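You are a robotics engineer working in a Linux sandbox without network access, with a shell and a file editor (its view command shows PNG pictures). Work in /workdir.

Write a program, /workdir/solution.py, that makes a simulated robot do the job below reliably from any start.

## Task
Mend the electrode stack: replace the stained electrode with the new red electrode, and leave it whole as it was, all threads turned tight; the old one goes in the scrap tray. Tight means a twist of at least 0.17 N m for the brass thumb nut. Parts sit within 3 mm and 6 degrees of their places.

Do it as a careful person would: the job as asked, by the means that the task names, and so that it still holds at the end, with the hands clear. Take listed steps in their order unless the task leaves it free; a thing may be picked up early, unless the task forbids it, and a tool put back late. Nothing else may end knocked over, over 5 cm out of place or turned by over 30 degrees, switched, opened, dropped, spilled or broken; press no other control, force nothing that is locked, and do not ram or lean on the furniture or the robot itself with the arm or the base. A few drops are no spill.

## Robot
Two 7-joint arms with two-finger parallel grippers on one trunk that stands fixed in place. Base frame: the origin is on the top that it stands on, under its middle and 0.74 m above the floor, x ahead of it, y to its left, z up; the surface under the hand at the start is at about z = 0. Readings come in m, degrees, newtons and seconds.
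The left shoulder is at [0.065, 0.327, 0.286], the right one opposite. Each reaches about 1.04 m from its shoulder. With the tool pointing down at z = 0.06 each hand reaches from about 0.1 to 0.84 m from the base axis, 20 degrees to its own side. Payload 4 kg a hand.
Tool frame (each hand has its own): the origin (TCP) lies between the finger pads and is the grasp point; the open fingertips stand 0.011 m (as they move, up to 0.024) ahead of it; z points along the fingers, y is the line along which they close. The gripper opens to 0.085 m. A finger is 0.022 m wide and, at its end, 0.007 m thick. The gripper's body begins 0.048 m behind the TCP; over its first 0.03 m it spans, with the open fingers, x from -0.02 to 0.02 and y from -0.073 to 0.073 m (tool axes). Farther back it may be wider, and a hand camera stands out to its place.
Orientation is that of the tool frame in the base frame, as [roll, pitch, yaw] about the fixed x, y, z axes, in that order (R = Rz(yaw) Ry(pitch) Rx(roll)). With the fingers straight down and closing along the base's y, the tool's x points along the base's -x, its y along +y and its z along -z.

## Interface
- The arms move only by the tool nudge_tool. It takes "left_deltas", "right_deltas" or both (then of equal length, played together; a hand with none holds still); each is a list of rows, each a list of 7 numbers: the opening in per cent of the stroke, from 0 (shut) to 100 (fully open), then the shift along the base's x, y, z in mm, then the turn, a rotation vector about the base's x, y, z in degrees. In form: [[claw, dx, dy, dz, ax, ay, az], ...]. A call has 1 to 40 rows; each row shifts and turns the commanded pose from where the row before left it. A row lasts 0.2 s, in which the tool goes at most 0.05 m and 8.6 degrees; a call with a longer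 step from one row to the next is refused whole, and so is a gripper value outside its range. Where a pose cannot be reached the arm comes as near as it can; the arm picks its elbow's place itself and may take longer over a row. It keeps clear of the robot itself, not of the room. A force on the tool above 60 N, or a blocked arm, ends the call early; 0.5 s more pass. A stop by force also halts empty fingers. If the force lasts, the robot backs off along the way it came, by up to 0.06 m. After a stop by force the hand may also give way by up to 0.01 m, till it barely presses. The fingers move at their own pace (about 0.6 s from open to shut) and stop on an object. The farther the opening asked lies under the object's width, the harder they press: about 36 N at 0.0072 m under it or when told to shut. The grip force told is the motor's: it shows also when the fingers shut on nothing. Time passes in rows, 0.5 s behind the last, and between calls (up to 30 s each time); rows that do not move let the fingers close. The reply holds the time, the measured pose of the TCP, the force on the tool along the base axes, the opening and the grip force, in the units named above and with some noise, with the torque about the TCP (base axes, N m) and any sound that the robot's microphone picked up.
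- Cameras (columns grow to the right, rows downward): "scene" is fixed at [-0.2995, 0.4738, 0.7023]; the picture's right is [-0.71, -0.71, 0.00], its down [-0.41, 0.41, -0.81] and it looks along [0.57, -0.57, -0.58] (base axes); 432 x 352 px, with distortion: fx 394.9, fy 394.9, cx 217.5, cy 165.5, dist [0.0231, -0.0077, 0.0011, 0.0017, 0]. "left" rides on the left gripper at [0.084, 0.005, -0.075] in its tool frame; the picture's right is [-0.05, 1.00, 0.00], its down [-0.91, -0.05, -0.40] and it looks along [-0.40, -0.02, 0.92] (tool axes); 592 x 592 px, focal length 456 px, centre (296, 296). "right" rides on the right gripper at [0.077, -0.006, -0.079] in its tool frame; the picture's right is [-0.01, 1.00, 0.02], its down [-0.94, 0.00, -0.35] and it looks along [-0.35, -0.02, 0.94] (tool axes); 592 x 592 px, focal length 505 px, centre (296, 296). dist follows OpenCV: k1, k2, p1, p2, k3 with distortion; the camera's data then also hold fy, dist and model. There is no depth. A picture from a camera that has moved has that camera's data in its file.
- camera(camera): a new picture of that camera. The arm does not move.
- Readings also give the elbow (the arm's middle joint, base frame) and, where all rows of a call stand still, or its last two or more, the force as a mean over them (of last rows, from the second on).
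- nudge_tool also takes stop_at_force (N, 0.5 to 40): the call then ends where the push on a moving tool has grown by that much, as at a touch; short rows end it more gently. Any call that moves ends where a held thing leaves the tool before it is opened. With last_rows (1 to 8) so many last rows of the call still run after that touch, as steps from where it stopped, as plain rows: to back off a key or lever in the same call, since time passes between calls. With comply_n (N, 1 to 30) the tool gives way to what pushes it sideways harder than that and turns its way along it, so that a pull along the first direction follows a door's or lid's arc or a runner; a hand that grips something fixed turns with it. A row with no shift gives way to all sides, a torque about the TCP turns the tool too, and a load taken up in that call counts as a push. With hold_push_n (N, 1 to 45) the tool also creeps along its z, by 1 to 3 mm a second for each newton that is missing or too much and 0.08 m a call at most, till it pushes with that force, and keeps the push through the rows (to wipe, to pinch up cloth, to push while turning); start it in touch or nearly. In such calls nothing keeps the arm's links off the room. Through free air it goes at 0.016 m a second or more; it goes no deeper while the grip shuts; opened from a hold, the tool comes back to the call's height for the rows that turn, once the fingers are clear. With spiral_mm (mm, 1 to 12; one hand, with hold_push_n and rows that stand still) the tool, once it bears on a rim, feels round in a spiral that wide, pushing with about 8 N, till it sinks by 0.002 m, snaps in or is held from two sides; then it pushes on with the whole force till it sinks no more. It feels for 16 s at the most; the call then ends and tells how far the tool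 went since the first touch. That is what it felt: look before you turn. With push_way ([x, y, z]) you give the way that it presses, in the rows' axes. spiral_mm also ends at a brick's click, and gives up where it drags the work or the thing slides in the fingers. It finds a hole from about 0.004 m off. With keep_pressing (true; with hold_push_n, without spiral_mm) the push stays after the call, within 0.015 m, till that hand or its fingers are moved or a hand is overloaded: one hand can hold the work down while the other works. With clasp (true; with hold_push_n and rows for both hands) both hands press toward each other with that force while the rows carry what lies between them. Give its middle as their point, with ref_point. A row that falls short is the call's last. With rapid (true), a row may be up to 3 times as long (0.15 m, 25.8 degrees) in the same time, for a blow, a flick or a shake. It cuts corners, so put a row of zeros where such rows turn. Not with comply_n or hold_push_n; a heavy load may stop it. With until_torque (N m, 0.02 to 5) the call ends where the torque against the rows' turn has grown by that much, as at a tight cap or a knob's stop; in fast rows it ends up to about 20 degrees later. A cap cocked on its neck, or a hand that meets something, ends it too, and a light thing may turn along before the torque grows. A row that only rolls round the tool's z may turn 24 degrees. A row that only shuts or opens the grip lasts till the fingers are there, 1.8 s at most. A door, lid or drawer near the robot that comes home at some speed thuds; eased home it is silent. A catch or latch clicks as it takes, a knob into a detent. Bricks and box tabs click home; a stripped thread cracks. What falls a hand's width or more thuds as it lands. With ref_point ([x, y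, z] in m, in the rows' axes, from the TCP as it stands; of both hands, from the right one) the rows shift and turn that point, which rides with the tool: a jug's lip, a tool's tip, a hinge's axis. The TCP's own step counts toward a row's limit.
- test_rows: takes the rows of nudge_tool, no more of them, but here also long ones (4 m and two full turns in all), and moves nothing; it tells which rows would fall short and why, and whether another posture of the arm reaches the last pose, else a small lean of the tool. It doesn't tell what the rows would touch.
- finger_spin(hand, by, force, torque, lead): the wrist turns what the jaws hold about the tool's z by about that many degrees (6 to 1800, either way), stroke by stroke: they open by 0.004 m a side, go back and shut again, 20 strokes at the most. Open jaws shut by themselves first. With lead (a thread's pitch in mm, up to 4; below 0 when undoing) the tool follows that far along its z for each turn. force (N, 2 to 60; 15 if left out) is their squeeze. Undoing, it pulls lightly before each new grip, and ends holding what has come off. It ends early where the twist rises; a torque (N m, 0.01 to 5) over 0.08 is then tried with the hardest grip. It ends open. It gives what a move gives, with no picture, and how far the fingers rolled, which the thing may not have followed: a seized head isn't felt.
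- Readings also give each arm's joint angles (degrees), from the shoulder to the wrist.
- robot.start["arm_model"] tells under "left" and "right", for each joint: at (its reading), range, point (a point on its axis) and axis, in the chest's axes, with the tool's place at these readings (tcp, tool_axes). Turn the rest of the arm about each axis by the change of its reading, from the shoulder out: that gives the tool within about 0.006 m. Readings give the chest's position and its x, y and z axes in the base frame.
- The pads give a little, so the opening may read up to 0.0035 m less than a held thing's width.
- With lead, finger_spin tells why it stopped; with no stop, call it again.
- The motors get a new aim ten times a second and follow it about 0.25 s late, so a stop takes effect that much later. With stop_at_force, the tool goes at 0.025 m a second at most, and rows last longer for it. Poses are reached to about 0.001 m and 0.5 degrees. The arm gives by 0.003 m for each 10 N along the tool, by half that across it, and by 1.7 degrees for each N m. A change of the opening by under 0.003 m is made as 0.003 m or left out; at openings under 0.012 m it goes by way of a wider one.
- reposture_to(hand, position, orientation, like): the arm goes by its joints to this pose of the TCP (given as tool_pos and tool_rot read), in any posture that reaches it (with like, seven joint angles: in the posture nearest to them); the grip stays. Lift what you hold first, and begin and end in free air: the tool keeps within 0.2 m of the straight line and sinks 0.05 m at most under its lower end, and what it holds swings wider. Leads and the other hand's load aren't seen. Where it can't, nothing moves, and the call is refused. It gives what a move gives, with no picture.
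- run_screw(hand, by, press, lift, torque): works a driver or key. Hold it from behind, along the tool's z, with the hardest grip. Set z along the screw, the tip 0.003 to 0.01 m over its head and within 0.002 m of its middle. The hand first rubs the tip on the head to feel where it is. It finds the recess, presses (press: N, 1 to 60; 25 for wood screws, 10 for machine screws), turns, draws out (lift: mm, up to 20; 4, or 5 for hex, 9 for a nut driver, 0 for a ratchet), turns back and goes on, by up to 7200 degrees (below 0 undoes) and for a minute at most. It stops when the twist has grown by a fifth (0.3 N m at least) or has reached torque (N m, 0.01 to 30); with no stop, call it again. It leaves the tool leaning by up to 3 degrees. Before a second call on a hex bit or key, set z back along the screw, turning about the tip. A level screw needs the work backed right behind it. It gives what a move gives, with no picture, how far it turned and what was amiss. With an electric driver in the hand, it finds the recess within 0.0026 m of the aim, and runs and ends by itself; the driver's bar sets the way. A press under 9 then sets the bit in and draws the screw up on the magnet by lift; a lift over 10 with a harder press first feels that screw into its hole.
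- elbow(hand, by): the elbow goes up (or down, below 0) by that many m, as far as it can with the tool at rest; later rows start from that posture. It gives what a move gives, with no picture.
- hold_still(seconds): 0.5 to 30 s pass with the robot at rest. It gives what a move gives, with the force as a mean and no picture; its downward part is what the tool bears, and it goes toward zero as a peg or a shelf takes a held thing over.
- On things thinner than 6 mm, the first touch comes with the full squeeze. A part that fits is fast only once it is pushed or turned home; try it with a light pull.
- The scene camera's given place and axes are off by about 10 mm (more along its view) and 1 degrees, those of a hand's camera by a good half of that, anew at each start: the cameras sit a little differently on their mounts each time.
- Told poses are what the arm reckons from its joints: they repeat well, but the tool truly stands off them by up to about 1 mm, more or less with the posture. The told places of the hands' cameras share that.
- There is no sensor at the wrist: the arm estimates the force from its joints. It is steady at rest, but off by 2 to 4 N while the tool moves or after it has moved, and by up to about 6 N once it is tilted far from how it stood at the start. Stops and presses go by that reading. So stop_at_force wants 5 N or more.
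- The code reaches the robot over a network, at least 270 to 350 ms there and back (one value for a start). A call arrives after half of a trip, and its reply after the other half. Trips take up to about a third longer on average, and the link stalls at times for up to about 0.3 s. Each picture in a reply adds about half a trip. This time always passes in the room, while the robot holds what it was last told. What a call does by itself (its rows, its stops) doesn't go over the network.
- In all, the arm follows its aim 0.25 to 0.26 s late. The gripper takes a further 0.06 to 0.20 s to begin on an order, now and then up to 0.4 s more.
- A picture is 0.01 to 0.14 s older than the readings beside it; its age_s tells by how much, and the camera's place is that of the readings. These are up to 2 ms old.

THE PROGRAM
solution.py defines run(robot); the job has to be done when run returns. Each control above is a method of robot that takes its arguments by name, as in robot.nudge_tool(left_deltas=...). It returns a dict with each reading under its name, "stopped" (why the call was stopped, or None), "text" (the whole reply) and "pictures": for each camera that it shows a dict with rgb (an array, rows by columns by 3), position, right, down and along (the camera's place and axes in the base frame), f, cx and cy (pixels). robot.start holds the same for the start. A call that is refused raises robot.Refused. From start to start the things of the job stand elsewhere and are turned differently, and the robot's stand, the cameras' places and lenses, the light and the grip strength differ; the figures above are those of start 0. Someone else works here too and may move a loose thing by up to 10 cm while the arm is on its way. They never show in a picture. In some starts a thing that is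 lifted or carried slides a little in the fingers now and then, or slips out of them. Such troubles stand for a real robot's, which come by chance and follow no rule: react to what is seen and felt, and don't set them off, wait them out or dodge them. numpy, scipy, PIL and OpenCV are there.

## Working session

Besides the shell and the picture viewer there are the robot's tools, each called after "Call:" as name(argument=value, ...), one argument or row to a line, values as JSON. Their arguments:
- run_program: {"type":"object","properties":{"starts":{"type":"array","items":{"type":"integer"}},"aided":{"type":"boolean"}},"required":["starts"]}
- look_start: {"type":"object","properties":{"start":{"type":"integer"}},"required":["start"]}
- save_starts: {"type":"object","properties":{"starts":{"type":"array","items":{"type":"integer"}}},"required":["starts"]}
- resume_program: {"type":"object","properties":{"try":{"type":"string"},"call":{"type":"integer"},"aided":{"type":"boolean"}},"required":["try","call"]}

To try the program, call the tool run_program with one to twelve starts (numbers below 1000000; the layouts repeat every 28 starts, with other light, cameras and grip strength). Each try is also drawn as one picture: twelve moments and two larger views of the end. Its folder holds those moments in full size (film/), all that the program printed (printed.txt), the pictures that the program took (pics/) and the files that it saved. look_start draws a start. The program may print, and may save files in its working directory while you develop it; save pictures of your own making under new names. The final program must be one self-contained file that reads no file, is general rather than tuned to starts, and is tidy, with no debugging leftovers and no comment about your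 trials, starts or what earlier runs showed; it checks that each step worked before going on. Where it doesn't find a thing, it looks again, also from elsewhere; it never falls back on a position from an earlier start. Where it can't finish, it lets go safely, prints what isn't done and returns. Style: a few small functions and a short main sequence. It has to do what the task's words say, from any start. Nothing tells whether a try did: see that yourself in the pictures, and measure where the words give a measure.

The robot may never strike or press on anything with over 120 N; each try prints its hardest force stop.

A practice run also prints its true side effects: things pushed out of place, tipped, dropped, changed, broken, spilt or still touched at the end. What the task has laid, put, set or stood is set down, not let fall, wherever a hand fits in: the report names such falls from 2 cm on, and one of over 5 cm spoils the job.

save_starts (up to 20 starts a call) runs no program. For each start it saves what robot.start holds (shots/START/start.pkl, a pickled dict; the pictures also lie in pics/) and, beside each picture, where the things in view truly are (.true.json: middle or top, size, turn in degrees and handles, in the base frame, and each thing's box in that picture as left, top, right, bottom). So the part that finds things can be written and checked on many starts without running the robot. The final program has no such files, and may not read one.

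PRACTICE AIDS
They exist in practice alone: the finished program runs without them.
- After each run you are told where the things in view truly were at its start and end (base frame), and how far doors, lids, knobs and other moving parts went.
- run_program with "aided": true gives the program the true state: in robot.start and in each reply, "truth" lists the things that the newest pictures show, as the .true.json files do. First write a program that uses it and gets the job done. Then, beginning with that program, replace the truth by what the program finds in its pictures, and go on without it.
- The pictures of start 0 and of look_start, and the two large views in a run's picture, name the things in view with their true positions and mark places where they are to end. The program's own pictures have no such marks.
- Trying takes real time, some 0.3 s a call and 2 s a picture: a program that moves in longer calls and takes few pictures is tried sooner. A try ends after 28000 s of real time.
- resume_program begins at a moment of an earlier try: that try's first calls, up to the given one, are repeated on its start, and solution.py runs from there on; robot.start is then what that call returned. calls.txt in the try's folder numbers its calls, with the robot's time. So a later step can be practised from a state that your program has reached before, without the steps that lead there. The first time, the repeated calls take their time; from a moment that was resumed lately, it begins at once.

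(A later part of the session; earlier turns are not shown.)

```bash
cd /workdir && ls && wc -l dev/sol.py && cat dev/build.sh dev/tail.py
```

```text
dev
exp
out
pics
runs
shots
solution.py
start0
tools
1178 dev/sol.py
#!/bin/bash
cd /workdir; (cat dev/sol.py; echo; echo "import builtins; print=builtins.print"; cat dev/tail.py $1) > solution.py; python -c "import solution"


# ======== development logging (not part of the final program)
import functools, pickle, traceback, time
np.set_printoptions(precision=4, suppress=True, linewidth=250)
_depth=[0]; _state={'n':0,'t':0,'truth':{}}
def _log(*a):
    with open('log.txt','a') as f: f.write('%3d %6.1f '%(_state['n'],_state['t'])+' '*_depth[0]+' '.join(map(str,a))+'\n')
def _s(x):
    if isinstance(x,Part): return '<%s %s %.1f%s>'%(x.name,x.point,x.yaw,' fallen' if x.fallen else '')
    if isinstance(x,Pose): return 'P(%s %.1f %s)'%(x.point,x.yaw,np.round(x.lean,1) if np.abs(x.lean).max()>1 else '')
    if isinstance(x,(View,Hand,Bench,Handler,dict)): return ''
    if isinstance(x,Grip): return 'G%s'%(tuple(x),)
    if isinstance(x,(list,tuple)): return '['+' '.join(filter(None,(_s(y) for y in x[:6])))+']'
    if isinstance(x,float): return '%.4f'%x
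    return str(x).replace('\n','')[:150]
def _trace(f,quiet=False):
    @functools.wraps(f)
    def g(*a,**k):
        if not quiet: _log('>',f.__name__,*filter(None,map(_s,a)))
        _depth[0]+=1
        try: r=f(*a,**k)
        except Exception as e: _depth[0]-=1; _log('!',f.__name__,repr(e)); raise
        _depth[0]-=1
        part=[x for x in a if isinstance(x,Part)]
        if quiet or r is not None: _log('<',f.__name__,_s(r),*(map(_s,part) if f.__name__=='pin_down' else []))
        return r
    return g
class _Proxy:
    def __init__(s,r): s._r=r; s.start=r.start; s.Refused=r.Refused
    def __getattr__(s,name):
        f=getattr(s._r,name)
        def g(**k):
            r=f(**k); _state['n']+=1; _state['t']=r.get('time',_state['t'])
            opts={a:b for a,b in k.items() if 'deltas' not in a and a not in('hand','camera','position','orientation','like')}
            if name=='camera':
                ch=[]
                for t in r.get('truth') or []:
                    if 'centre' in t:
                        key=(t['name'],tuple(t['centre']),t.get('tilt'))
                        if key not in _state['truth']: _state['truth'][key]=1; ch.append('%s %s y%s t%s z%s;'%(t['name'],t['centre'],t['yaw'],t.get('tilt'),t['foot_top_z']))
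                _log('. cam',*(['TRUE']+ch if ch else []))
            else:
                extra=[l for l in r['text'].split('\n') if not l.startswith(('time','left_','right_','chest','left joints allow','right joints allow'))]
                _log('.',name[:5],len(k.get('right_deltas',[])),opts or '',np.array(r['right_tool_pos']),r['right_tool_rot'],'F',r['right_force'],'w',r['right_gripper_width'],'q',np.round(r['right_joint angles']).astype(int),'e%.2f'%r['right_elbow'][2],*[e[:200] for e in extra])
            return r
        return g
for _n in ('find_stack','calibrate','touch','measure_stack'): globals()[_n]=_trace(globals()[_n])
for _n in ('fit_mount','tray_in'): globals()[_n]=_trace(globals()[_n],True)
for _c in (Handler,Repair):
    for _n,_f in list(vars(_c).items()):
        if callable(_f) and not isinstance(_f,staticmethod) and _n not in('__init__','has_room','over_rods','views_of','views_of_table','travel','way_to'):
            setattr(_c,_n,_trace(_f,_n in('sight','choose_grip','free_spot','still_there','pose_in_tray')))
Hand.untwist=_trace(Hand.untwist)
_run=run
def run(robot):
    global print
    _p=print
    def print(*a): _p(*a); _log('PRINT',*a)
    t=time.process_time()
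    try: _run(_Proxy(robot))
    except Exception: print(traceback.format_exc()[-900:])
    print('calls',_state['n'],'sim',_state['t'],'cpu %.0f'%(time.process_time()-t))
```

```bash
cd /workdir && sed -n 1,520p dev/sol.py
```

```text
"""Mend the electrode stack: the stained electrode goes to the scrap tray, the red one in its place.

The right arm does the work, guided by its hand camera; the left one is put out of the way.
Lengths are in metres and angles in degrees. A part's place is the middle of its top face.
"""
import itertools
from dataclasses import dataclass
from typing import NamedTuple

import cv2
import numpy as np
from scipy import ndimage
from scipy.optimize import least_squares
from scipy.spatial.transform import Rotation

UP = np.array([0.0, 0.0, 1.0])

# The robot.
SHOULDER = np.array([0.065, -0.327, 0.286])
WRIST_TO_TOOL = 0.31
FINGERTIP = 0.023
FULL_OPENING = 0.085
OVER_ALL = 0.37

# Proportions of the things, in units of the distance between the stack's two rods.
ELECTRODE = np.array([1.265, 0.394, 0.21])
CLAMP_BAR = np.array([1.265, 0.394, 0.161])
NUT = np.array([0.305, 0.305, 0.198])
BASE_PLATE = np.array([1.82, 1.17, 0.1])
TRAY = np.array([1.71, 1.45, 0.33])
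TRAY_FLOOR = 0.055
HOLE_RADIUS = 0.042
STACK_HEIGHT = 1.63
ROD_OVER_BAR = 0.19
THREAD_LENGTH = 0.095

THREAD_PITCH_MM = 1.0
TIGHT_TORQUE = 0.35
LEAST_TORQUE = 0.22
SURE_HOLE = 0.53


class Dropped(Exception):
    """The part in the hand has slipped out."""


class GiveUp(Exception):
    """A step cannot be done."""


# ---------------------------------------------------------------- geometry

def heading(yaw):
    return np.array([np.cos(np.radians(yaw)), np.sin(np.radians(yaw)), 0.0])


def bearing(vector):
    return np.degrees(np.arctan2(vector[1], vector[0]))


def near_angle(angle, middle):
    """The same angle, written within half a turn of middle."""
    return middle + (angle - middle + 180) % 360 - 180


def at_height(point, z):
    return np.array([point[0], point[1], z])


def gap(a, b):
    """Level distance between points."""
    return np.linalg.norm((a - b)[..., :2], axis=-1)


def grid(centre, half, step):
    """A level square grid of points, indexed by x and then y."""
    ticks = np.arange(-round(half / step), round(half / step) + 1) * step
    x, y = np.meshgrid(ticks, ticks, indexing="ij")
    return centre + np.dstack([x, y, np.zeros_like(x)])


def outline(centre, yaw, size):
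    """Points along the edges of a level rectangle, and their outward normals."""
    points, normals = [], []
    for side in range(4):
        reach, span = size[side % 2] / 2, size[1 - side % 2] / 2
        normal, along = heading(yaw + 90 * side), heading(yaw + 90 * side + 90)
        for offset in np.linspace(-span, span, int(span / 0.003) + 2):
            points.append(centre + reach * normal + offset * along)
            normals.append(normal)
    return np.array(points), np.array(normals)


def circle(centre, radius):
    """Points on a level circle, and their outward normals."""
    normals = np.array([heading(angle) for angle in range(0, 360, 10)])
    return centre + radius * normals, normals


def outside_by(points, centre, yaw, size):
    """How far points lie outside a level rectangle (below zero: inside it)."""
    local = (points - centre) @ np.column_stack([heading(yaw), heading(yaw + 90)])
    return np.max(np.abs(local) - size[:2] / 2, axis=-1)


def triangulate(eyes, points):
    """Where the lines of sight through some points meet, and by how much they miss."""
    ways = (points - eyes) / np.linalg.norm(points - eyes, axis=1, keepdims=True)
    across = np.eye(3) - ways[:, :, None] * ways[:, None, :]
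    meeting = np.linalg.lstsq(across.reshape(-1, 3), (across @ eyes[..., None]).ravel(), rcond=None)[0]
    return meeting, np.linalg.norm(across @ (meeting - eyes)[..., None], axis=1).max()


class Pose(NamedTuple):
    """A tool pose: fingers down, the camera facing along yaw, then tilted by the rotation vector lean."""
    point: np.ndarray
    yaw: float
    lean: np.ndarray = np.zeros(3)

    @property
    def rotation(self):
        return Rotation.from_rotvec(self.lean, degrees=True) * Rotation.from_euler("yz", [180, self.yaw], degrees=True)

    def backed(self, distance):
        return self._replace(point=self.point - distance * self.rotation.apply(UP))

    def at(self, z):
        return self._replace(point=at_height(self.point, z))


def easy_yaw(point):
    """The yaw at which the right wrist is in the middle of its range."""
    return bearing(point - SHOULDER) - 180


def poses_between(start, goal, step, turn):
    """Evenly spaced poses up to goal, turning the way that the wrist's range allows."""
    on_the_spot = gap(start.point, goal.point) < 0.03 and abs(near_angle(goal.yaw - start.yaw, 0)) < 10
    goal = goal._replace(yaw=near_angle(goal.yaw, start.yaw if on_the_spot else easy_yaw(goal.point)))
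    angle = abs(goal.yaw - start.yaw) + np.linalg.norm(goal.lean - start.lean)
    count = int(max(np.linalg.norm(goal.point - start.point) / step, angle / turn)) + 1
    return [Pose(*(a + (b - a) * k / count for a, b in zip(start, goal))) for k in range(count + 1)]


def within_span(pose):
    return 0.258 < np.linalg.norm(pose.backed(WRIST_TO_TOOL).point - SHOULDER) < 0.715


def reachable(pose):
    return within_span(pose) and abs(near_angle(pose.yaw - easy_yaw(pose.point), 0)) < 160


SURVEY = [Pose(np.array([x, y, OVER_ALL]), yaw) for x, y, yaw in (
    (0.34, -0.25, -120), (0.26, -0.02, -90), (0.33, 0.1, -170), (0.27, 0.2, -100), (0.18, 0.15, -30), (0.2, -0.08, 0))]
WIDER_SURVEY = [Pose(np.array([x, y, OVER_ALL]), yaw) for x, y, yaw in (
    (0.28, -0.3, -40), (0.3, -0.42, -110), (0.4, -0.15, -200), (0.25, -0.1, -170), (0.3, 0.1, -260), (0.18, 0.2, -240))]


# ---------------------------------------------------------------- vision

class Camera:
    """What has been learnt about the hand camera: its tint, the error of its mount, and how it shows red."""

    def __init__(self):
        self.cast = np.ones(3)
        self.mount = np.zeros(6)
        self.red_hue = 12.0

    @property
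    def hues(self):
        return {"red": self.red_hue, "brown": self.red_hue + 16, "yellow": 47, "green": 140, "blue": 215, "purple": 270}


class View:
    """A white-balanced picture from the hand camera, with the camera's pose."""

    def __init__(self, picture, camera):
        self.picture, self.camera = picture, camera
        self.rgb = ((picture["rgb"] + 1.0) / camera.cast).astype(np.float32)
        self.remount(camera.mount)

    def remount(self, mount):
        """Correct the told pose by a turn (radians) and a shift in the camera's own axes."""
        told = np.column_stack([self.picture[key] for key in ("right", "down", "along")])
        self.axes = told @ Rotation.from_rotvec(mount[:3]).as_matrix()
        self.eye = self.picture["position"] + told @ mount[3:]

    def project(self, points):
        local = (points - self.eye) @ self.axes
        middle = [self.picture["cx"], self.picture["cy"]]
        return middle + self.picture["f"] * local[..., :2] / np.maximum(local[..., 2:], 1e-3)

    def sample(self, points, image=None):
        """What the picture, or a mask of it, shows at a grid of points; zero outside it."""
        image = self.rgb if image is None else image.astype(np.float32)
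        return cv2.remap(image, self.project(points).astype(np.float32), None, cv2.INTER_LINEAR)

    def slide(self, points, z):
        """Points moved along their lines of sight to height z."""
        return self.eye + (points - self.eye) * (z - self.eye[2]) / (points[..., 2:] - self.eye[2])

    def floor(self, z):
        """A millimetre grid over what the picture covers at height z."""
        return grid(self.slide(self.eye + self.axes[:, 2], z), 0.7 * (self.eye[2] - z), 0.001)


def colour_cast(pictures):
    """The tint that the camera gives to grey things."""
    pixels = np.concatenate([picture["rgb"][::4, ::4].reshape(-1, 3) for picture in pictures]) + 1.0
    grey = pixels[(pixels.min(1) > 0.65 * pixels.max(1)) & (pixels.min(1) > 60) & (pixels.max(1) < 245)]
    return np.median(grey / grey.mean(1, keepdims=True), axis=0)


def brightness(rgb):
    return rgb.mean(-1)


def yellowness(rgb):
    return np.maximum(np.minimum(rgb[..., 0], 1.3 * rgb[..., 1]) - rgb[..., 2], 0)


def is_yellow(rgb):
    hue, saturation, value = cv2.split(cv2.cvtColor(rgb, cv2.COLOR_RGB2HSV))
    return (hue > 27) & (hue < 66) & (saturation > 0.35) & (value > 25)


def ring_mean(image, inner, outer):
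    """Mean of an image over a ring (radii in pixels) round each pixel."""
    radius = np.linalg.norm(grid(0, outer + 1, 1), axis=2)
    kernel = ((radius >= inner) & (radius <= outer)).astype(np.float32)
    return cv2.filter2D(image.astype(np.float32), -1, kernel / kernel.sum())


def peaks(points, score, least):
    """The points where a score peaks above least, best first."""
    found = (score == ndimage.maximum_filter(score, 11)) & (score > least)
    return points[found][np.argsort(-score[found])]


def edge_support(view, points, normals):
    """The share of an outline along which the picture shows an edge."""
    across = view.sample(points[:, None] + normals[:, None] * np.linspace(-0.003, 0.003, 13)[:, None])
    steps = np.abs(across[:, 2:] - across[:, :-2]).max(axis=(1, 2))
    return np.mean(steps > 0.06 * across.mean(axis=(1, 2)) + 3)


def centre_hole(view, point, radius, channel):
    """The middle of the hole near a point, and how surely (0 to 1) the channel rises all round its rim."""
    step = 0.00015
    points = grid(point, radius + 0.003, step)
    slope = np.dstack(np.gradient(ndimage.gaussian_filter(channel(view.sample(points)), 1.5)))
    strength = np.linalg.norm(slope, axis=2, keepdims=True)
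    slope /= strength + 0.5 * np.percentile(strength, 90) + 1e-6
    offsets = grid(0, radius + 0.0015, step)[..., :2]
    distance = np.linalg.norm(offsets, axis=2, keepdims=True) + 1e-9
    score = np.full(points.shape[:2], 1e-6)
    for size in radius * np.linspace(0.85, 1.15, 7):
        rim = np.exp(-((distance - size) / (2 * step)) ** 2)
        kernel = offsets / distance * rim / rim.sum()
        match = [cv2.filter2D(slope[..., k], -1, kernel[..., k], borderType=cv2.BORDER_CONSTANT) for k in (0, 1)]
        score = np.maximum(score, sum(match))
    weight = np.maximum(score - 0.9 * score.max(), 0)
    return np.tensordot(weight, points, 2) / weight.sum(), score.max()


def face_hsv(view, centre, yaw, size):
    """Hue, saturation and value along the plain margin of a plate's top face."""
    margin, _ = outline(centre, yaw, size * [0.92, 0.72, 1])
    return cv2.cvtColor(view.sample(margin[None]), cv2.COLOR_RGB2HSV)[0].T


def face_colour(view, centre, yaw, size):
    """The colour that most of a plate's top face has, or None."""
    hue, saturation, value = face_hsv(view, centre, yaw, size)
    if np.mean((saturation < 0.2) & (value > 30)) > 0.85:
        return "grey"
    hues = view.camera.hues
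    nearest = np.argmin([np.abs(near_angle(hue - known, 0)) for known in hues.values()], axis=0)
    votes = np.bincount(nearest[(saturation > 0.2) & (value > 30)], minlength=len(hues))
    return list(hues)[votes.argmax()] if votes.max() > 0.55 * len(hue) else None


def plates_in(view, z, size, unit, colour):
    """The pairs of holes of plates of a colour whose tops lie at about height z."""
    points = view.floor(z)
    light = brightness(view.sample(points)) + 3
    around = ring_mean(light, 5, 7.5)
    uneven = np.sqrt(np.abs(ring_mean(light ** 2, 5, 7.5) - around ** 2))
    spots = peaks(points, (around - ring_mean(light, 0, 2.3) - 1.5 * uneven) / around * (around > 20), 0.1)
    found = []
    for pair in map(np.array, itertools.combinations(spots[:60], 2)):
        scale, middle, yaw = gap(*pair) / unit, pair.mean(0), bearing(pair[1] - pair[0])
        if (0.88 < scale < 1.16 and face_colour(view, middle, yaw, size * scale) == colour
                and edge_support(view, *outline(middle, yaw, size * scale)) > 0.6):
            holes, sureness = zip(*(centre_hole(view, spot, HOLE_RADIUS * unit * scale, brightness) for spot in pair))
            if min(sureness) > SURE_HOLE:
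                found.append(np.array(holes))
    return found


def nuts_in(view, z, unit):
    """The holes of brass nuts whose tops lie at about height z."""
    points = view.floor(z)
    rgb = view.sample(points)
    yellow = yellowness(rgb)
    hollow = 1 - (ring_mean(yellow, 0, 2.3) + 5) / (ring_mean(yellow, 4, 8) + 5)
    holes = peaks(points, hollow * (ring_mean(is_yellow(rgb), 4, 8.5) > 0.85), 0.2)
    rims = [centre_hole(view, hole, HOLE_RADIUS * unit, yellowness) for hole in holes
            if edge_support(view, *circle(hole, NUT[0] * unit / 2)) > 0.85]
    return [hole for hole, sureness in rims if sureness > SURE_HOLE]


def nut_pair(view, z=0.135, unit=0.076):
    """The two nuts on the stack, left one first, as they would lie at a stack's usual height; or None."""
    for a, b in itertools.combinations(nuts_in(view, z, unit), 2):
        if 0.75 < gap(a, b) / unit < 1.3:
            return np.array([a, b] if a[1] > b[1] else [b, a])
    return None


def tray_in(view, z, size):
    """The middle and the yaw of the yellow tray whose rim is at height z, if all of it is in view."""
    points = view.floor(z)
    mask = is_yellow(view.sample(points)).astype(np.uint8)
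    for contour in cv2.findContours(mask.T, cv2.RETR_EXTERNAL, cv2.CHAIN_APPROX_NONE)[0]:
        (x, y), sides, yaw = cv2.minAreaRect(contour)
        scale = np.array([max(sides), min(sides)]) * 0.001 / size[:2]
        if np.all((scale > 0.96) & (scale < 1.15)) and cv2.contourArea(contour) > 0.85 * np.prod(sides):
            seen = points[0, 0] + np.array([x, y, 0]) * 0.001
            return at_height(view.slide(seen, z - size[2] / 4), z), yaw + 90 * (sides[1] > sides[0])
    return None


def bare_table(view):
    """Mask of the picture's wide, smooth, neutral grey areas."""
    red, green, blue = cv2.split(np.log(cv2.GaussianBlur(view.rgb, (0, 0), 2.5)))
    neutral = (np.abs(red - blue) < 0.045) & (np.abs(green - (red + blue) / 2) < 0.04)
    glare = (view.picture["rgb"].max(2) > 245) & (view.rgb.min(2) > 200)
    light = brightness(view.rgb)
    plain = (neutral | glare) & (light > 0.4 * np.median(light))
    smooth = ndimage.gaussian_gradient_magnitude(np.log(light + 10), 1.1) < 0.016
    labels, _ = ndimage.label(ndimage.binary_erosion(plain & smooth, iterations=3, border_value=1))
    wide = (labels > 0) & (np.bincount(labels.ravel())[labels] > 0.07 * labels.size)
    return ndimage.binary_dilation(wide, iterations=7, mask=plain)


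def height_bounds(views, cells, step):
    """How high things can stand on each cell, given where the views see through to the bare table."""
    masks = [bare_table(view) for view in views]
    height = np.full(cells.shape[:2], 0.28)
    for level in np.linspace(0.26, 0, 14):
        height[sum(view.sample(cells + level * UP, mask) for view, mask in zip(views, masks)) > 1.5] = level
    height = ndimage.grey_opening(height, 2)
    return np.minimum(height, 0.03 + 3 * step * ndimage.distance_transform_edt(height))


def fit_mount(views, pairs):
    """Fit the camera's mount and both nut tops to sightings from several sides; also gives the misfit in pixels."""
    seen = np.array([view.project(pair) for view, pair in zip(views, pairs)])

    def misfit(x):
        for view in views:
            view.remount(x[:6])
        pixels = np.array([view.project(x[6:].reshape(2, 3)) for view in views]) - seen
        return np.concatenate([pixels.ravel(), x[:3] / 0.03, x[3:6] / 0.02])

    guess = np.concatenate([np.zeros(6), np.median(pairs, axis=0).ravel()])
    fit = least_squares(misfit, guess, loss="soft_l1", f_scale=0.5, x_scale=0.01)
    return fit.x[:6], fit.x[6:].reshape(2, 3), np.median(np.abs(fit.fun))


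# ---------------------------------------------------------------- the things on the table

@dataclass(eq=False)
class Part:
    name: str
    colour: str
    size: np.ndarray
    point: np.ndarray = None
    yaw: float = 0.0
    fallen: bool = False

    @property
    def is_nut(self):
        return self.colour == "brass"

    @property
    def hold(self):
        """How far the fingertips reach down its sides."""
        return 0.63 * self.size[2] if self.is_nut else self.size[2] - 0.003


class Grip(NamedTuple):
    """How the fingers sit on a part: turned from its yaw, tilted, and shifted along it from its middle."""
    turn: float = 0.0
    pitch: float = 0.0
    roll: float = 0.0
    shift: float = 0.0
    slack: float = 0.016

    def pose(self, part, point, yaw):
        """The tool's pose when the part is at a place."""
        yaw += self.turn
        depth = part.hold - 0.011 * abs(np.radians(self.pitch)) - 0.02 * abs(np.radians(self.roll))
        lean = self.pitch * heading(yaw + 90) + self.roll * heading(yaw)
        return Pose(point + self.shift * heading(yaw) - depth * UP, yaw, lean).backed(FINGERTIP)

    @property
    def awkwardness(self):
        return abs(self.pitch) + 3 * abs(self.roll) + 600 * abs(self.shift)


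class Bench:
    """What is known of the table and of the things on it, and where there is room for the hand."""
    CELL = 0.008

    def __init__(self, rods, bar_top):
        self.unit = gap(*rods)
        self.rods = [at_height(rod, bar_top + ROD_OVER_BAR * self.unit) for rod in rods]
        self.middle = np.mean(self.rods, axis=0)
        self.yaw = near_angle(bearing(rods[1] - rods[0]) * 2, easy_yaw(self.middle) * 2) / 2
        self.bar_top = self.pile_top = bar_top
        self.table = bar_top - STACK_HEIGHT * self.unit
        self.tray = Part("scrap tray", "yellow", TRAY * self.unit)
        self.parts = [self.tray]
        self.cells = grid(np.array([0.3, -0.1, self.table]), 0.55, self.CELL)
        self.heights = np.zeros(self.cells.shape[:2])
        self.robot = self.robot_points()

    @staticmethod
    def robot_points():
        """Points on the robot's post with its bracket, and on the feet of both arms."""
        rings = [circle(np.array([0, 0, z]), 0.053)[0] for z in (0.02, 0.05)]
        rings += [outline(np.array([0.015, 0, z]), 0, [0.122, 0.056])[0] for z in (0.09, 0.12)]
        for z in np.arange(0.05, 0.45, 0.04):
            rings.append(circle(np.array([0.03 - 0.2 * z, 0, z]), 0.025)[0][::3])
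            rings += [circle(at_height(SHOULDER * [1, side, 1], z), 0.06)[0][::2] for side in (1, -1)]
        return np.concatenate(rings)

    def unmap(self, point, yaw, size):
        """Take a thing whose shape is known out of the map of heights."""
        self.heights[outside_by(self.cells, point, yaw, size) < 0.02] = 0
        self.heights = ndimage.grey_opening(self.heights, 3)

    def obstacles(self, skip=None):
        """Points on top of everything that the hand could meet."""
        raised = self.heights > 0
        base = at_height(self.middle, self.table + BASE_PLATE[2] * self.unit)
        points = [self.robot, self.cells[raised] + self.heights[raised, None] * UP,
                  outline(base, self.yaw, BASE_PLATE * self.unit)[0]]
        points += [outline(at_height(self.middle, z), self.yaw, ELECTRODE * self.unit)[0]
                   for z in np.arange(self.pile_top, self.table, -0.02)]
        points += [circle(rod, 0.003)[0][::6] for rod in self.rods]
        points += [outline(part.point, part.yaw, part.size)[0] for part in self.parts
                   if part is not skip and part.point is not None]
        return np.concatenate(points)


def clearance(obstacles, pose, opening, load=None):
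    """Least distance from obstacle points to the hand, and to a load of a given size between its fingers."""
    # Boxes in the tool's axes that reach back without end: least x, most x, half width, foremost z.
    boxes = [(-0.012, 0.012, opening / 2 + 0.008, FINGERTIP), (-0.012, 0.012, opening / 2 + 0.014, 0.012),
             (-0.018, 0.018, opening / 2 + 0.033, -0.022), (-0.02, 0.02, 0.07, -0.055),
             (-0.056, 0.045, 0.045, -0.09), (0.0, 0.102, 0.028, -0.072)]
    if load is not None:
        boxes.append((-load[0] / 2, load[0] / 2, load[1] / 2, FINGERTIP + 0.008))
    x, y, z = pose.rotation.inv().apply(obstacles[gap(obstacles, pose.point) < 0.2] - pose.point).T
    excess = [np.stack([np.maximum(low - x, x - high), np.abs(y) - half, z - front]) for low, high, half, front in boxes]
    return min(np.where(e.max(0) > 0, np.linalg.norm(np.maximum(e, 0), axis=0), e.max(0)).min(initial=1) for e in excess)


# ---------------------------------------------------------------- the hand

def plain_posture(side, pose):
    """The order that brings an arm to a pose with its elbow up."""
    mirror = 1 if side == "right" else -1
    way = bearing(pose.point - SHOULDER * [1, mirror, 1])
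    like = [mirror * way, 20, 0, 90, 0, 70, near_angle(180 + mirror * (pose.yaw - way), 0)]
    return dict(hand=side, position=pose.point.tolist(), like=[float(angle) for angle in like],
                orientation=pose.rotation.as_euler("xyz", degrees=True).tolist())


class Hand:
    """The right hand: its moves, its grip and its camera."""

    def __init__(self, robot):
        self.robot = robot
        self.reply = robot.start
        self.opening = FULL_OPENING
        self.load = None
        self.fell_short = False
        self.camera = Camera()

    @property
    def pose(self):
        point = np.array(self.reply["right_tool_pos"])
        axes = Rotation.from_euler("xyz", self.reply["right_tool_rot"], degrees=True).as_matrix()
        lean = Rotation.align_vectors([axes[:, 2]], [-UP])[0]
        yaw = bearing(-lean.inv().apply(axes[:, 0]))
        wound = easy_yaw(point) + self.reply["right_joint angles"][6]
        return Pose(point, near_angle(yaw, wound), lean.as_rotvec(degrees=True))

    @property
    def height(self):
        return self.reply["right_tool_pos"][2]

    @property
    def width(self):
        return self.reply["right_gripper_width"]

    @property
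    def twisted(self):
        """Whether the arm's joints have drifted toward their ends."""
        return self.fell_short or (abs(self.reply["right_joint angles"][2]) > 100 and not self.load)

    def call(self, tool, **arguments):
        """Use one of the robot's controls; gives why it stopped early, or an empty text."""
        self.reply = tool(**arguments)
        self.fell_short |= "right hand out of reach" in self.reply["text"]
        if self.load and self.width < 0.008:
```

```bash
cd /workdir && sed -n 520,860p dev/sol.py
```

```text
        if self.load and self.width < 0.008:
            self.load.point, self.load.fallen = self.pose.point, True
            name, self.load = self.load.name, None
            raise Dropped(f"the {name} slipped out of the fingers")
        return self.reply["stopped"] or ""

    def nudge(self, steps, **options):
        rows = [[100 * self.opening / FULL_OPENING, *map(float, step)] for step in steps]
        stopped = self.call(self.robot.nudge_tool, right_deltas=rows, **options)
        if "left the tool" in stopped:
            self.call(self.robot.hold_still, seconds=1.0)
        return stopped

    def move(self, goal, step=0.035, **options):
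        """Go straight to a pose, by step metres in each row; gives why it stopped early."""
        poses = poses_between(self.pose, goal, step, 8)
        steps = [[*(b.point - a.point) * 1000, *(b.rotation * a.rotation.inv()).as_rotvec(degrees=True)]
                 for a, b in zip(poses, poses[1:])]
        for first in range(0, len(steps), 40):
            stopped = self.nudge(steps[first:first + 40], **options)
            if stopped:
                return stopped
        return ""

    def untwist(self, toward):
        """Rise over everything and give the arm a plain posture, facing a point."""
        point = at_height(SHOULDER + 0.38 * heading(np.clip(bearing(toward - SHOULDER), -20, 55)), OVER_ALL + 0.02)
        self.move(self.pose.at(max(self.height, point[2])))
        self.call(self.robot.reposture_to, **plain_posture("right", Pose(point, easy_yaw(point))))
        self.fell_short = False

    def settle(self, goal):
        """Work off what a long move leaves over."""
        for _ in range(2):
            if gap(self.pose.point, goal.point) > 0.0008 or abs(near_angle(self.pose.yaw - goal.yaw, 0)) > 0.7:
                self.move(goal)

    def feel(self, goal, step=0.002, force=6):
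        """Go gently toward a pose; tells whether something was in the way."""
        for _ in range(4):
            before = self.pose.point
            if not self.move(goal, step, stop_at_force=force):
                return False
            if np.linalg.norm(self.pose.point - before) < 0.0015:
                break
            step = 0.001
        return True

    def open(self, opening):
        self.opening, self.load = float(opening), None
        self.nudge([np.zeros(6)])

    def grasp(self, part):
        """Shut the fingers; tells whether the part is between them."""
        self.open(0)
        self.load = part if abs(self.width - part.size[1]) < 0.004 else None
        return self.load is not None

    def feel_for_rod(self):
        """Press the load down lightly and circle till it slips over the rod ends."""
        self.nudge(np.zeros((3, 6)), hold_push_n=5, spiral_mm=4)

    def spin(self, **options):
        return self.call(self.robot.finger_spin, hand="right", **options)

    def picture(self):
        return self.robot.camera(camera="right")["pictures"]["right"]

    def look(self):
        return View(self.picture(), self.camera)


def ready_arms(hand):
    """Lift both hands, put the left one aside and the right one where the survey begins."""
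    robot = hand.robot
    rises = {f"{side}_deltas": [[100, 0, 0, 100 * max(0.45 - robot.start[f"{side}_tool_pos"][2], 0), 0, 0, 0]] * 10
             for side in ("left", "right")}
    robot.nudge_tool(**rises)
    hand.call(robot.reposture_to, **plain_posture("left", Pose(np.array([0.12, 0.62, 0.5]), 180)))
    hand.untwist(SURVEY[0].point)


# ---------------------------------------------------------------- getting to know the scene

def pictures_from(hand, poses):
    pictures = []
    for pose in poses:
        hand.move(pose)
        pictures.append(hand.picture())
    return pictures


def stack_sightings(hand, pictures):
    """The views that agree on where the stack's pair of nuts is, each with its pair."""
    views = [View(picture, hand.camera) for picture in pictures]
    seen = [(view, pair) for view in views if (pair := nut_pair(view)) is not None]
    groups = [[other for other in seen if gap(other[1].mean(0), pair.mean(0)) < 0.04] for _, pair in seen]
    return max(groups, key=len, default=[])


def find_stack(hand):
    """Look over the table; gives the pictures and roughly the stack's middle."""
    pictures = []
    for poses in (SURVEY, WIDER_SURVEY):
        pictures += pictures_from(hand, poses)
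        hand.camera.cast = colour_cast(pictures)
        seen = stack_sightings(hand, pictures)
        if len(seen) >= 2:
            return pictures, np.mean([pair for _, pair in seen], axis=(0, 1))
    raise GiveUp("the stack was not found")


def calibrate(hand, middle):
    """Circle over the stack to learn how the camera sits; gives the pictures and the tops of the nuts."""
    pictures = []
    for turns in ((135, 45, -45, -135), (-100, -20, 20, 100)):
        heights = (0.28, 0.205, 0.205, 0.28) * 2
        poses = [Pose(at_height(middle, z), easy_yaw(middle) + turn) for z, turn in zip(heights, np.repeat(turns, 2))]
        hand.move(poses[0].at(hand.height))
        pictures += pictures_from(hand, poses)
        seen = stack_sightings(hand, pictures)
        if len(seen) >= 6:
            mount, tops, misfit = fit_mount(*zip(*seen))
            if misfit < 1:
                hand.camera.mount = mount
                return pictures, tops
    raise GiveUp("the nuts could not be measured")


def touch(hand, point, yaw):
    """The height of the surface near a point, felt with the shut fingertips."""
    above = Pose(point + (FINGERTIP + 0.025) * UP, yaw)
    hand.move(above.at(max(hand.height, above.point[2])))
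    hand.move(above)
    if not hand.feel(above.backed(-0.05)):
        raise GiveUp("the top of the stack was not felt")
    surface = hand.height - FINGERTIP - 0.001
    hand.move(hand.pose.backed(0.03))
    return surface


def measure_stack(hand, tops):
    """Touch a nut and the clamp bar: that fixes the heights, which the camera alone leaves open."""
    yaw = Bench(tops, tops[0, 2]).yaw
    hand.open(0)
    error = touch(hand, tops[0], yaw) - tops[0, 2]
    hand.camera.mount[3:] += hand.look().axes.T @ UP * error
    return Bench(tops, touch(hand, tops.mean(0) + (error - NUT[2] * gap(*tops)) * UP, yaw))


def survey(hand):
    """Find and measure the stack and map the table; gives the bench and the views."""
    overview, middle = find_stack(hand)
    close, tops = calibrate(hand, middle)
    bench = measure_stack(hand, tops)
    views = [View(picture, hand.camera) for picture in overview + close]
    bench.heights = height_bounds(views, bench.cells, bench.CELL)
    bench.unmap(bench.middle, bench.yaw, BASE_PLATE * bench.unit)
    return bench, views


# ---------------------------------------------------------------- finding and handling loose parts

class Handler:
    """Finds, picks up, carries and sets down the loose things on the bench."""

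    def __init__(self, hand, bench):
        self.hand, self.bench = hand, bench
        self.grip = Grip()

    def has_room(self, poses):
        load, obstacles = self.hand.load, self.bench.obstacles(self.hand.load)
        return all(within_span(pose) and clearance(obstacles, pose, self.hand.width, load and load.size) > 0.012
                   for pose in poses)

    def way_to(self, goal):
        """The corners of a way to a pose: up as far as is needed to pass over everything, across, and down."""
        start = self.hand.pose
        for z in [*np.arange(max(start.point[2], goal.point[2]), OVER_ALL, 0.015), OVER_ALL]:
            if self.has_room(poses_between(start.at(z), goal.at(z), 0.015, 10)[1:]):
                break
        return start.at(z), goal.at(z), goal

    def travel(self, goal):
        """Go to a pose without touching anything."""
        hand = self.hand
        for _ in range(2):
            if hand.twisted:
                hand.untwist(goal.point)
            for pose in self.way_to(goal):
                if len(poses_between(hand.pose, pose, 0.002, 1)) > 2 and hand.move(pose):
                    raise GiveUp("the hand met something on its way")
            if np.linalg.norm(hand.pose.point - goal.point) < 0.005:
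                break
        hand.fell_short = False

    def views_of(self, point, height=0.22):
        """Views of a point on the table from several sides, as long as more are asked for."""
        for turn, side in itertools.product((0, -90, 90, 180), (0.05, -0.05)):
            yaw = self.bench.yaw + turn
            for z in (height, 0.3, OVER_ALL):
                offset = side * heading(yaw + 90) - (0.36 * z - 0.05) * heading(yaw)
                pose = Pose(at_height(point + offset, z), yaw)
                if reachable(pose) and self.has_room([pose]):
                    self.travel(pose)
                    yield self.hand.look()
                    break

    def views_of_table(self):
        for pose in SURVEY + WIDER_SURVEY:
            self.travel(pose)
            yield self.hand.look()

    def sight(self, part, view, z=None):
        """The part's holes in a view, as they would lie at height z (on the table if left out); or None."""
        bench = self.bench
        z = bench.table + part.size[2] if z is None else z
        if part.is_nut:
            others = [view.slide(other.point, z) for other in bench.parts if other.is_nut and other is not part]
            found = [hole[None] for hole in nuts_in(view, z, bench.unit) if all(gap(hole, o) > 0.015 for o in others)]
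        else:
            found = plates_in(view, z, part.size, bench.unit, part.colour)
        if not found:
            return None
        holes = found[0] if part.point is None else min(found, key=lambda holes: gap(holes.mean(0), part.point))
        holes = holes[np.argsort(holes @ heading(part.yaw))]
        self.place_by_holes(part, holes)
        return holes

    @staticmethod
    def place_by_holes(part, holes):
        part.point = np.mean(holes, axis=0)
        part.yaw = bearing(holes[1] - holes[0]) if len(holes) == 2 else part.yaw

    def pin_down(self, part):
        """Measure the part's place from two views that agree; tells whether that worked."""
        last = None
        for view in self.views_of(part.point):
            holes = self.sight(part, view)
            if holes is None:
                continue
            if last and gap(last[0], view.eye) > 0.04:
                eyes = np.array([last[0], view.eye])
                meetings, misses = zip(*(triangulate(eyes, np.array(pair)) for pair in zip(last[1], holes)))
                lift = np.array(meetings)[:, 2] - self.bench.table - part.size[2]
                if max(misses) < 0.0012 and -0.005 < lift.min() and lift.max() < 0.05:
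                    self.place_by_holes(part, meetings)
                    return True
            last = view.eye, holes
        return False

    def locate(self, part):
        """Find a part where it was last seen, or else anywhere on the table."""
        if part.point is not None and self.pin_down(part):
            return
        if not any(self.sight(part, view) is not None and self.pin_down(part) for view in self.views_of_table()):
            raise GiveUp(f"the {part.name} was not found")

    def sight_tray(self, views):
        tray = self.bench.tray
        for view in views:
            if place := tray_in(view, self.bench.table + tray.size[2], tray.size):
                tray.point, tray.yaw = place
                return True
        return False

    def locate_tray(self):
        tray = self.bench.tray
        nearby = [] if tray.point is None else self.views_of(tray.point, 0.28)
        if not self.sight_tray(itertools.chain(nearby, self.views_of_table())):
            raise GiveUp("the scrap tray was not found")

    def choose_grip(self, part):
        """The plainest grip on a part that the arm reaches and has room for."""
        obstacles = self.bench.obstacles(part)
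        turns = range(0, 360, 30) if part.is_nut else (0, 180)
        shifts = (0,) if part.is_nut else (0, 0.015, -0.015, 0.028, -0.028)
        options = itertools.product(turns, (0, 12, -12, 24, -24), (0, 14, -14), shifts, (0.016, 0.008))
        grips = sorted(itertools.starmap(Grip, options), key=lambda grip: (
            grip.awkwardness, -grip.slack, abs(near_angle(part.yaw + grip.turn - self.bench.yaw, 0))))
        best, most = None, -0.004
        for grip in grips:
            pose = grip.pose(part, part.point, part.yaw)
            room = clearance(obstacles, pose, part.size[1] + grip.slack) if reachable(pose) else -1
            if room > 0.004:
                return grip
            if room > most:
                best, most = grip, room
        if best is None:
            raise GiveUp(f"there is no room to take hold of the {part.name}")
        return best

    def still_there(self, part, yaw):
        """Whether the camera, facing along yaw, shows the part's nearest hole where it was."""
        hole = part.point - (0 if part.is_nut else self.bench.unit / 2) * heading(yaw)
        channel = yellowness if part.is_nut else brightness
        return centre_hole(self.hand.look(), hole, HOLE_RADIUS * self.bench.unit, channel)[1] > SURE_HOLE

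    def pick(self, part):
        """Take a part off the table; tells whether it is in the hand."""
        hand = self.hand
        self.locate(part)
        self.grip = self.choose_grip(part)
        pose = self.grip.pose(part, part.point, part.yaw)
        hand.open(part.size[1] + self.grip.slack)
        self.travel(pose.backed(0.045))
        hand.settle(pose.backed(0.045))
        if self.still_there(part, pose.yaw):
            if hand.feel(pose, 0.004):
                hand.move(hand.pose.backed(0.0015))
            if hand.height < pose.point[2] + 0.005 and self.still_there(part, pose.yaw):
                if not hand.grasp(part):
                    hand.open(part.size[1] + self.grip.slack)
        hand.move(pose.backed(0.045), 0.015)
        return hand.load is part

    def free_spot(self, part):
        """A place near the stack with room round it for the part and the hand."""
        bench, obstacles = self.bench, self.bench.obstacles(part)
        cells = bench.cells[::2, ::2][bench.heights[::2, ::2] == 0] + part.size[2] * UP
        cells = cells[(cells[:, 0] > 0.08) & (gap(cells, SHOULDER) > 0.28) & (gap(cells, SHOULDER) < 0.62)]
        cost = gap(cells, bench.middle) + 0.3 * np.abs(gap(cells, SHOULDER) - 0.42)
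        for spare, turn in ((0.04, 0), (0.04, 90), (0.02, 0), (0.02, 90)):
            yaw = bench.yaw - turn - self.grip.turn
            for cell in cells[np.argsort(cost)]:
                pose = self.grip.pose(part, cell, yaw)
                level = Grip(self.grip.turn).pose(part, cell - 0.004 * UP, yaw)
                if (reachable(pose) and clearance(obstacles, level, part.size[1] + 0.016, part.size + spare) > 0.012
                        and clearance(obstacles, pose, part.size[1] + 0.016) > 0.012):
                    return cell, yaw
        raise GiveUp(f"there is no room to put down the {part.name}")

    def set_down(self, part, point, yaw):
        """Lower the part in the hand to a place and let go; if it meets something early, keep it and tell so."""
        hand, pose = self.hand, self.grip.pose(part, point, yaw)
        above = pose.at(pose.point[2] + 0.04)
        self.travel(above)
        landed = hand.feel(pose.at(pose.point[2] - 0.008)) and hand.height < pose.point[2] + part.hold + 0.001
        if landed:
            hand.open(part.size[1] + 0.012)
            part.point, part.yaw, part.fallen = point, yaw, False
```

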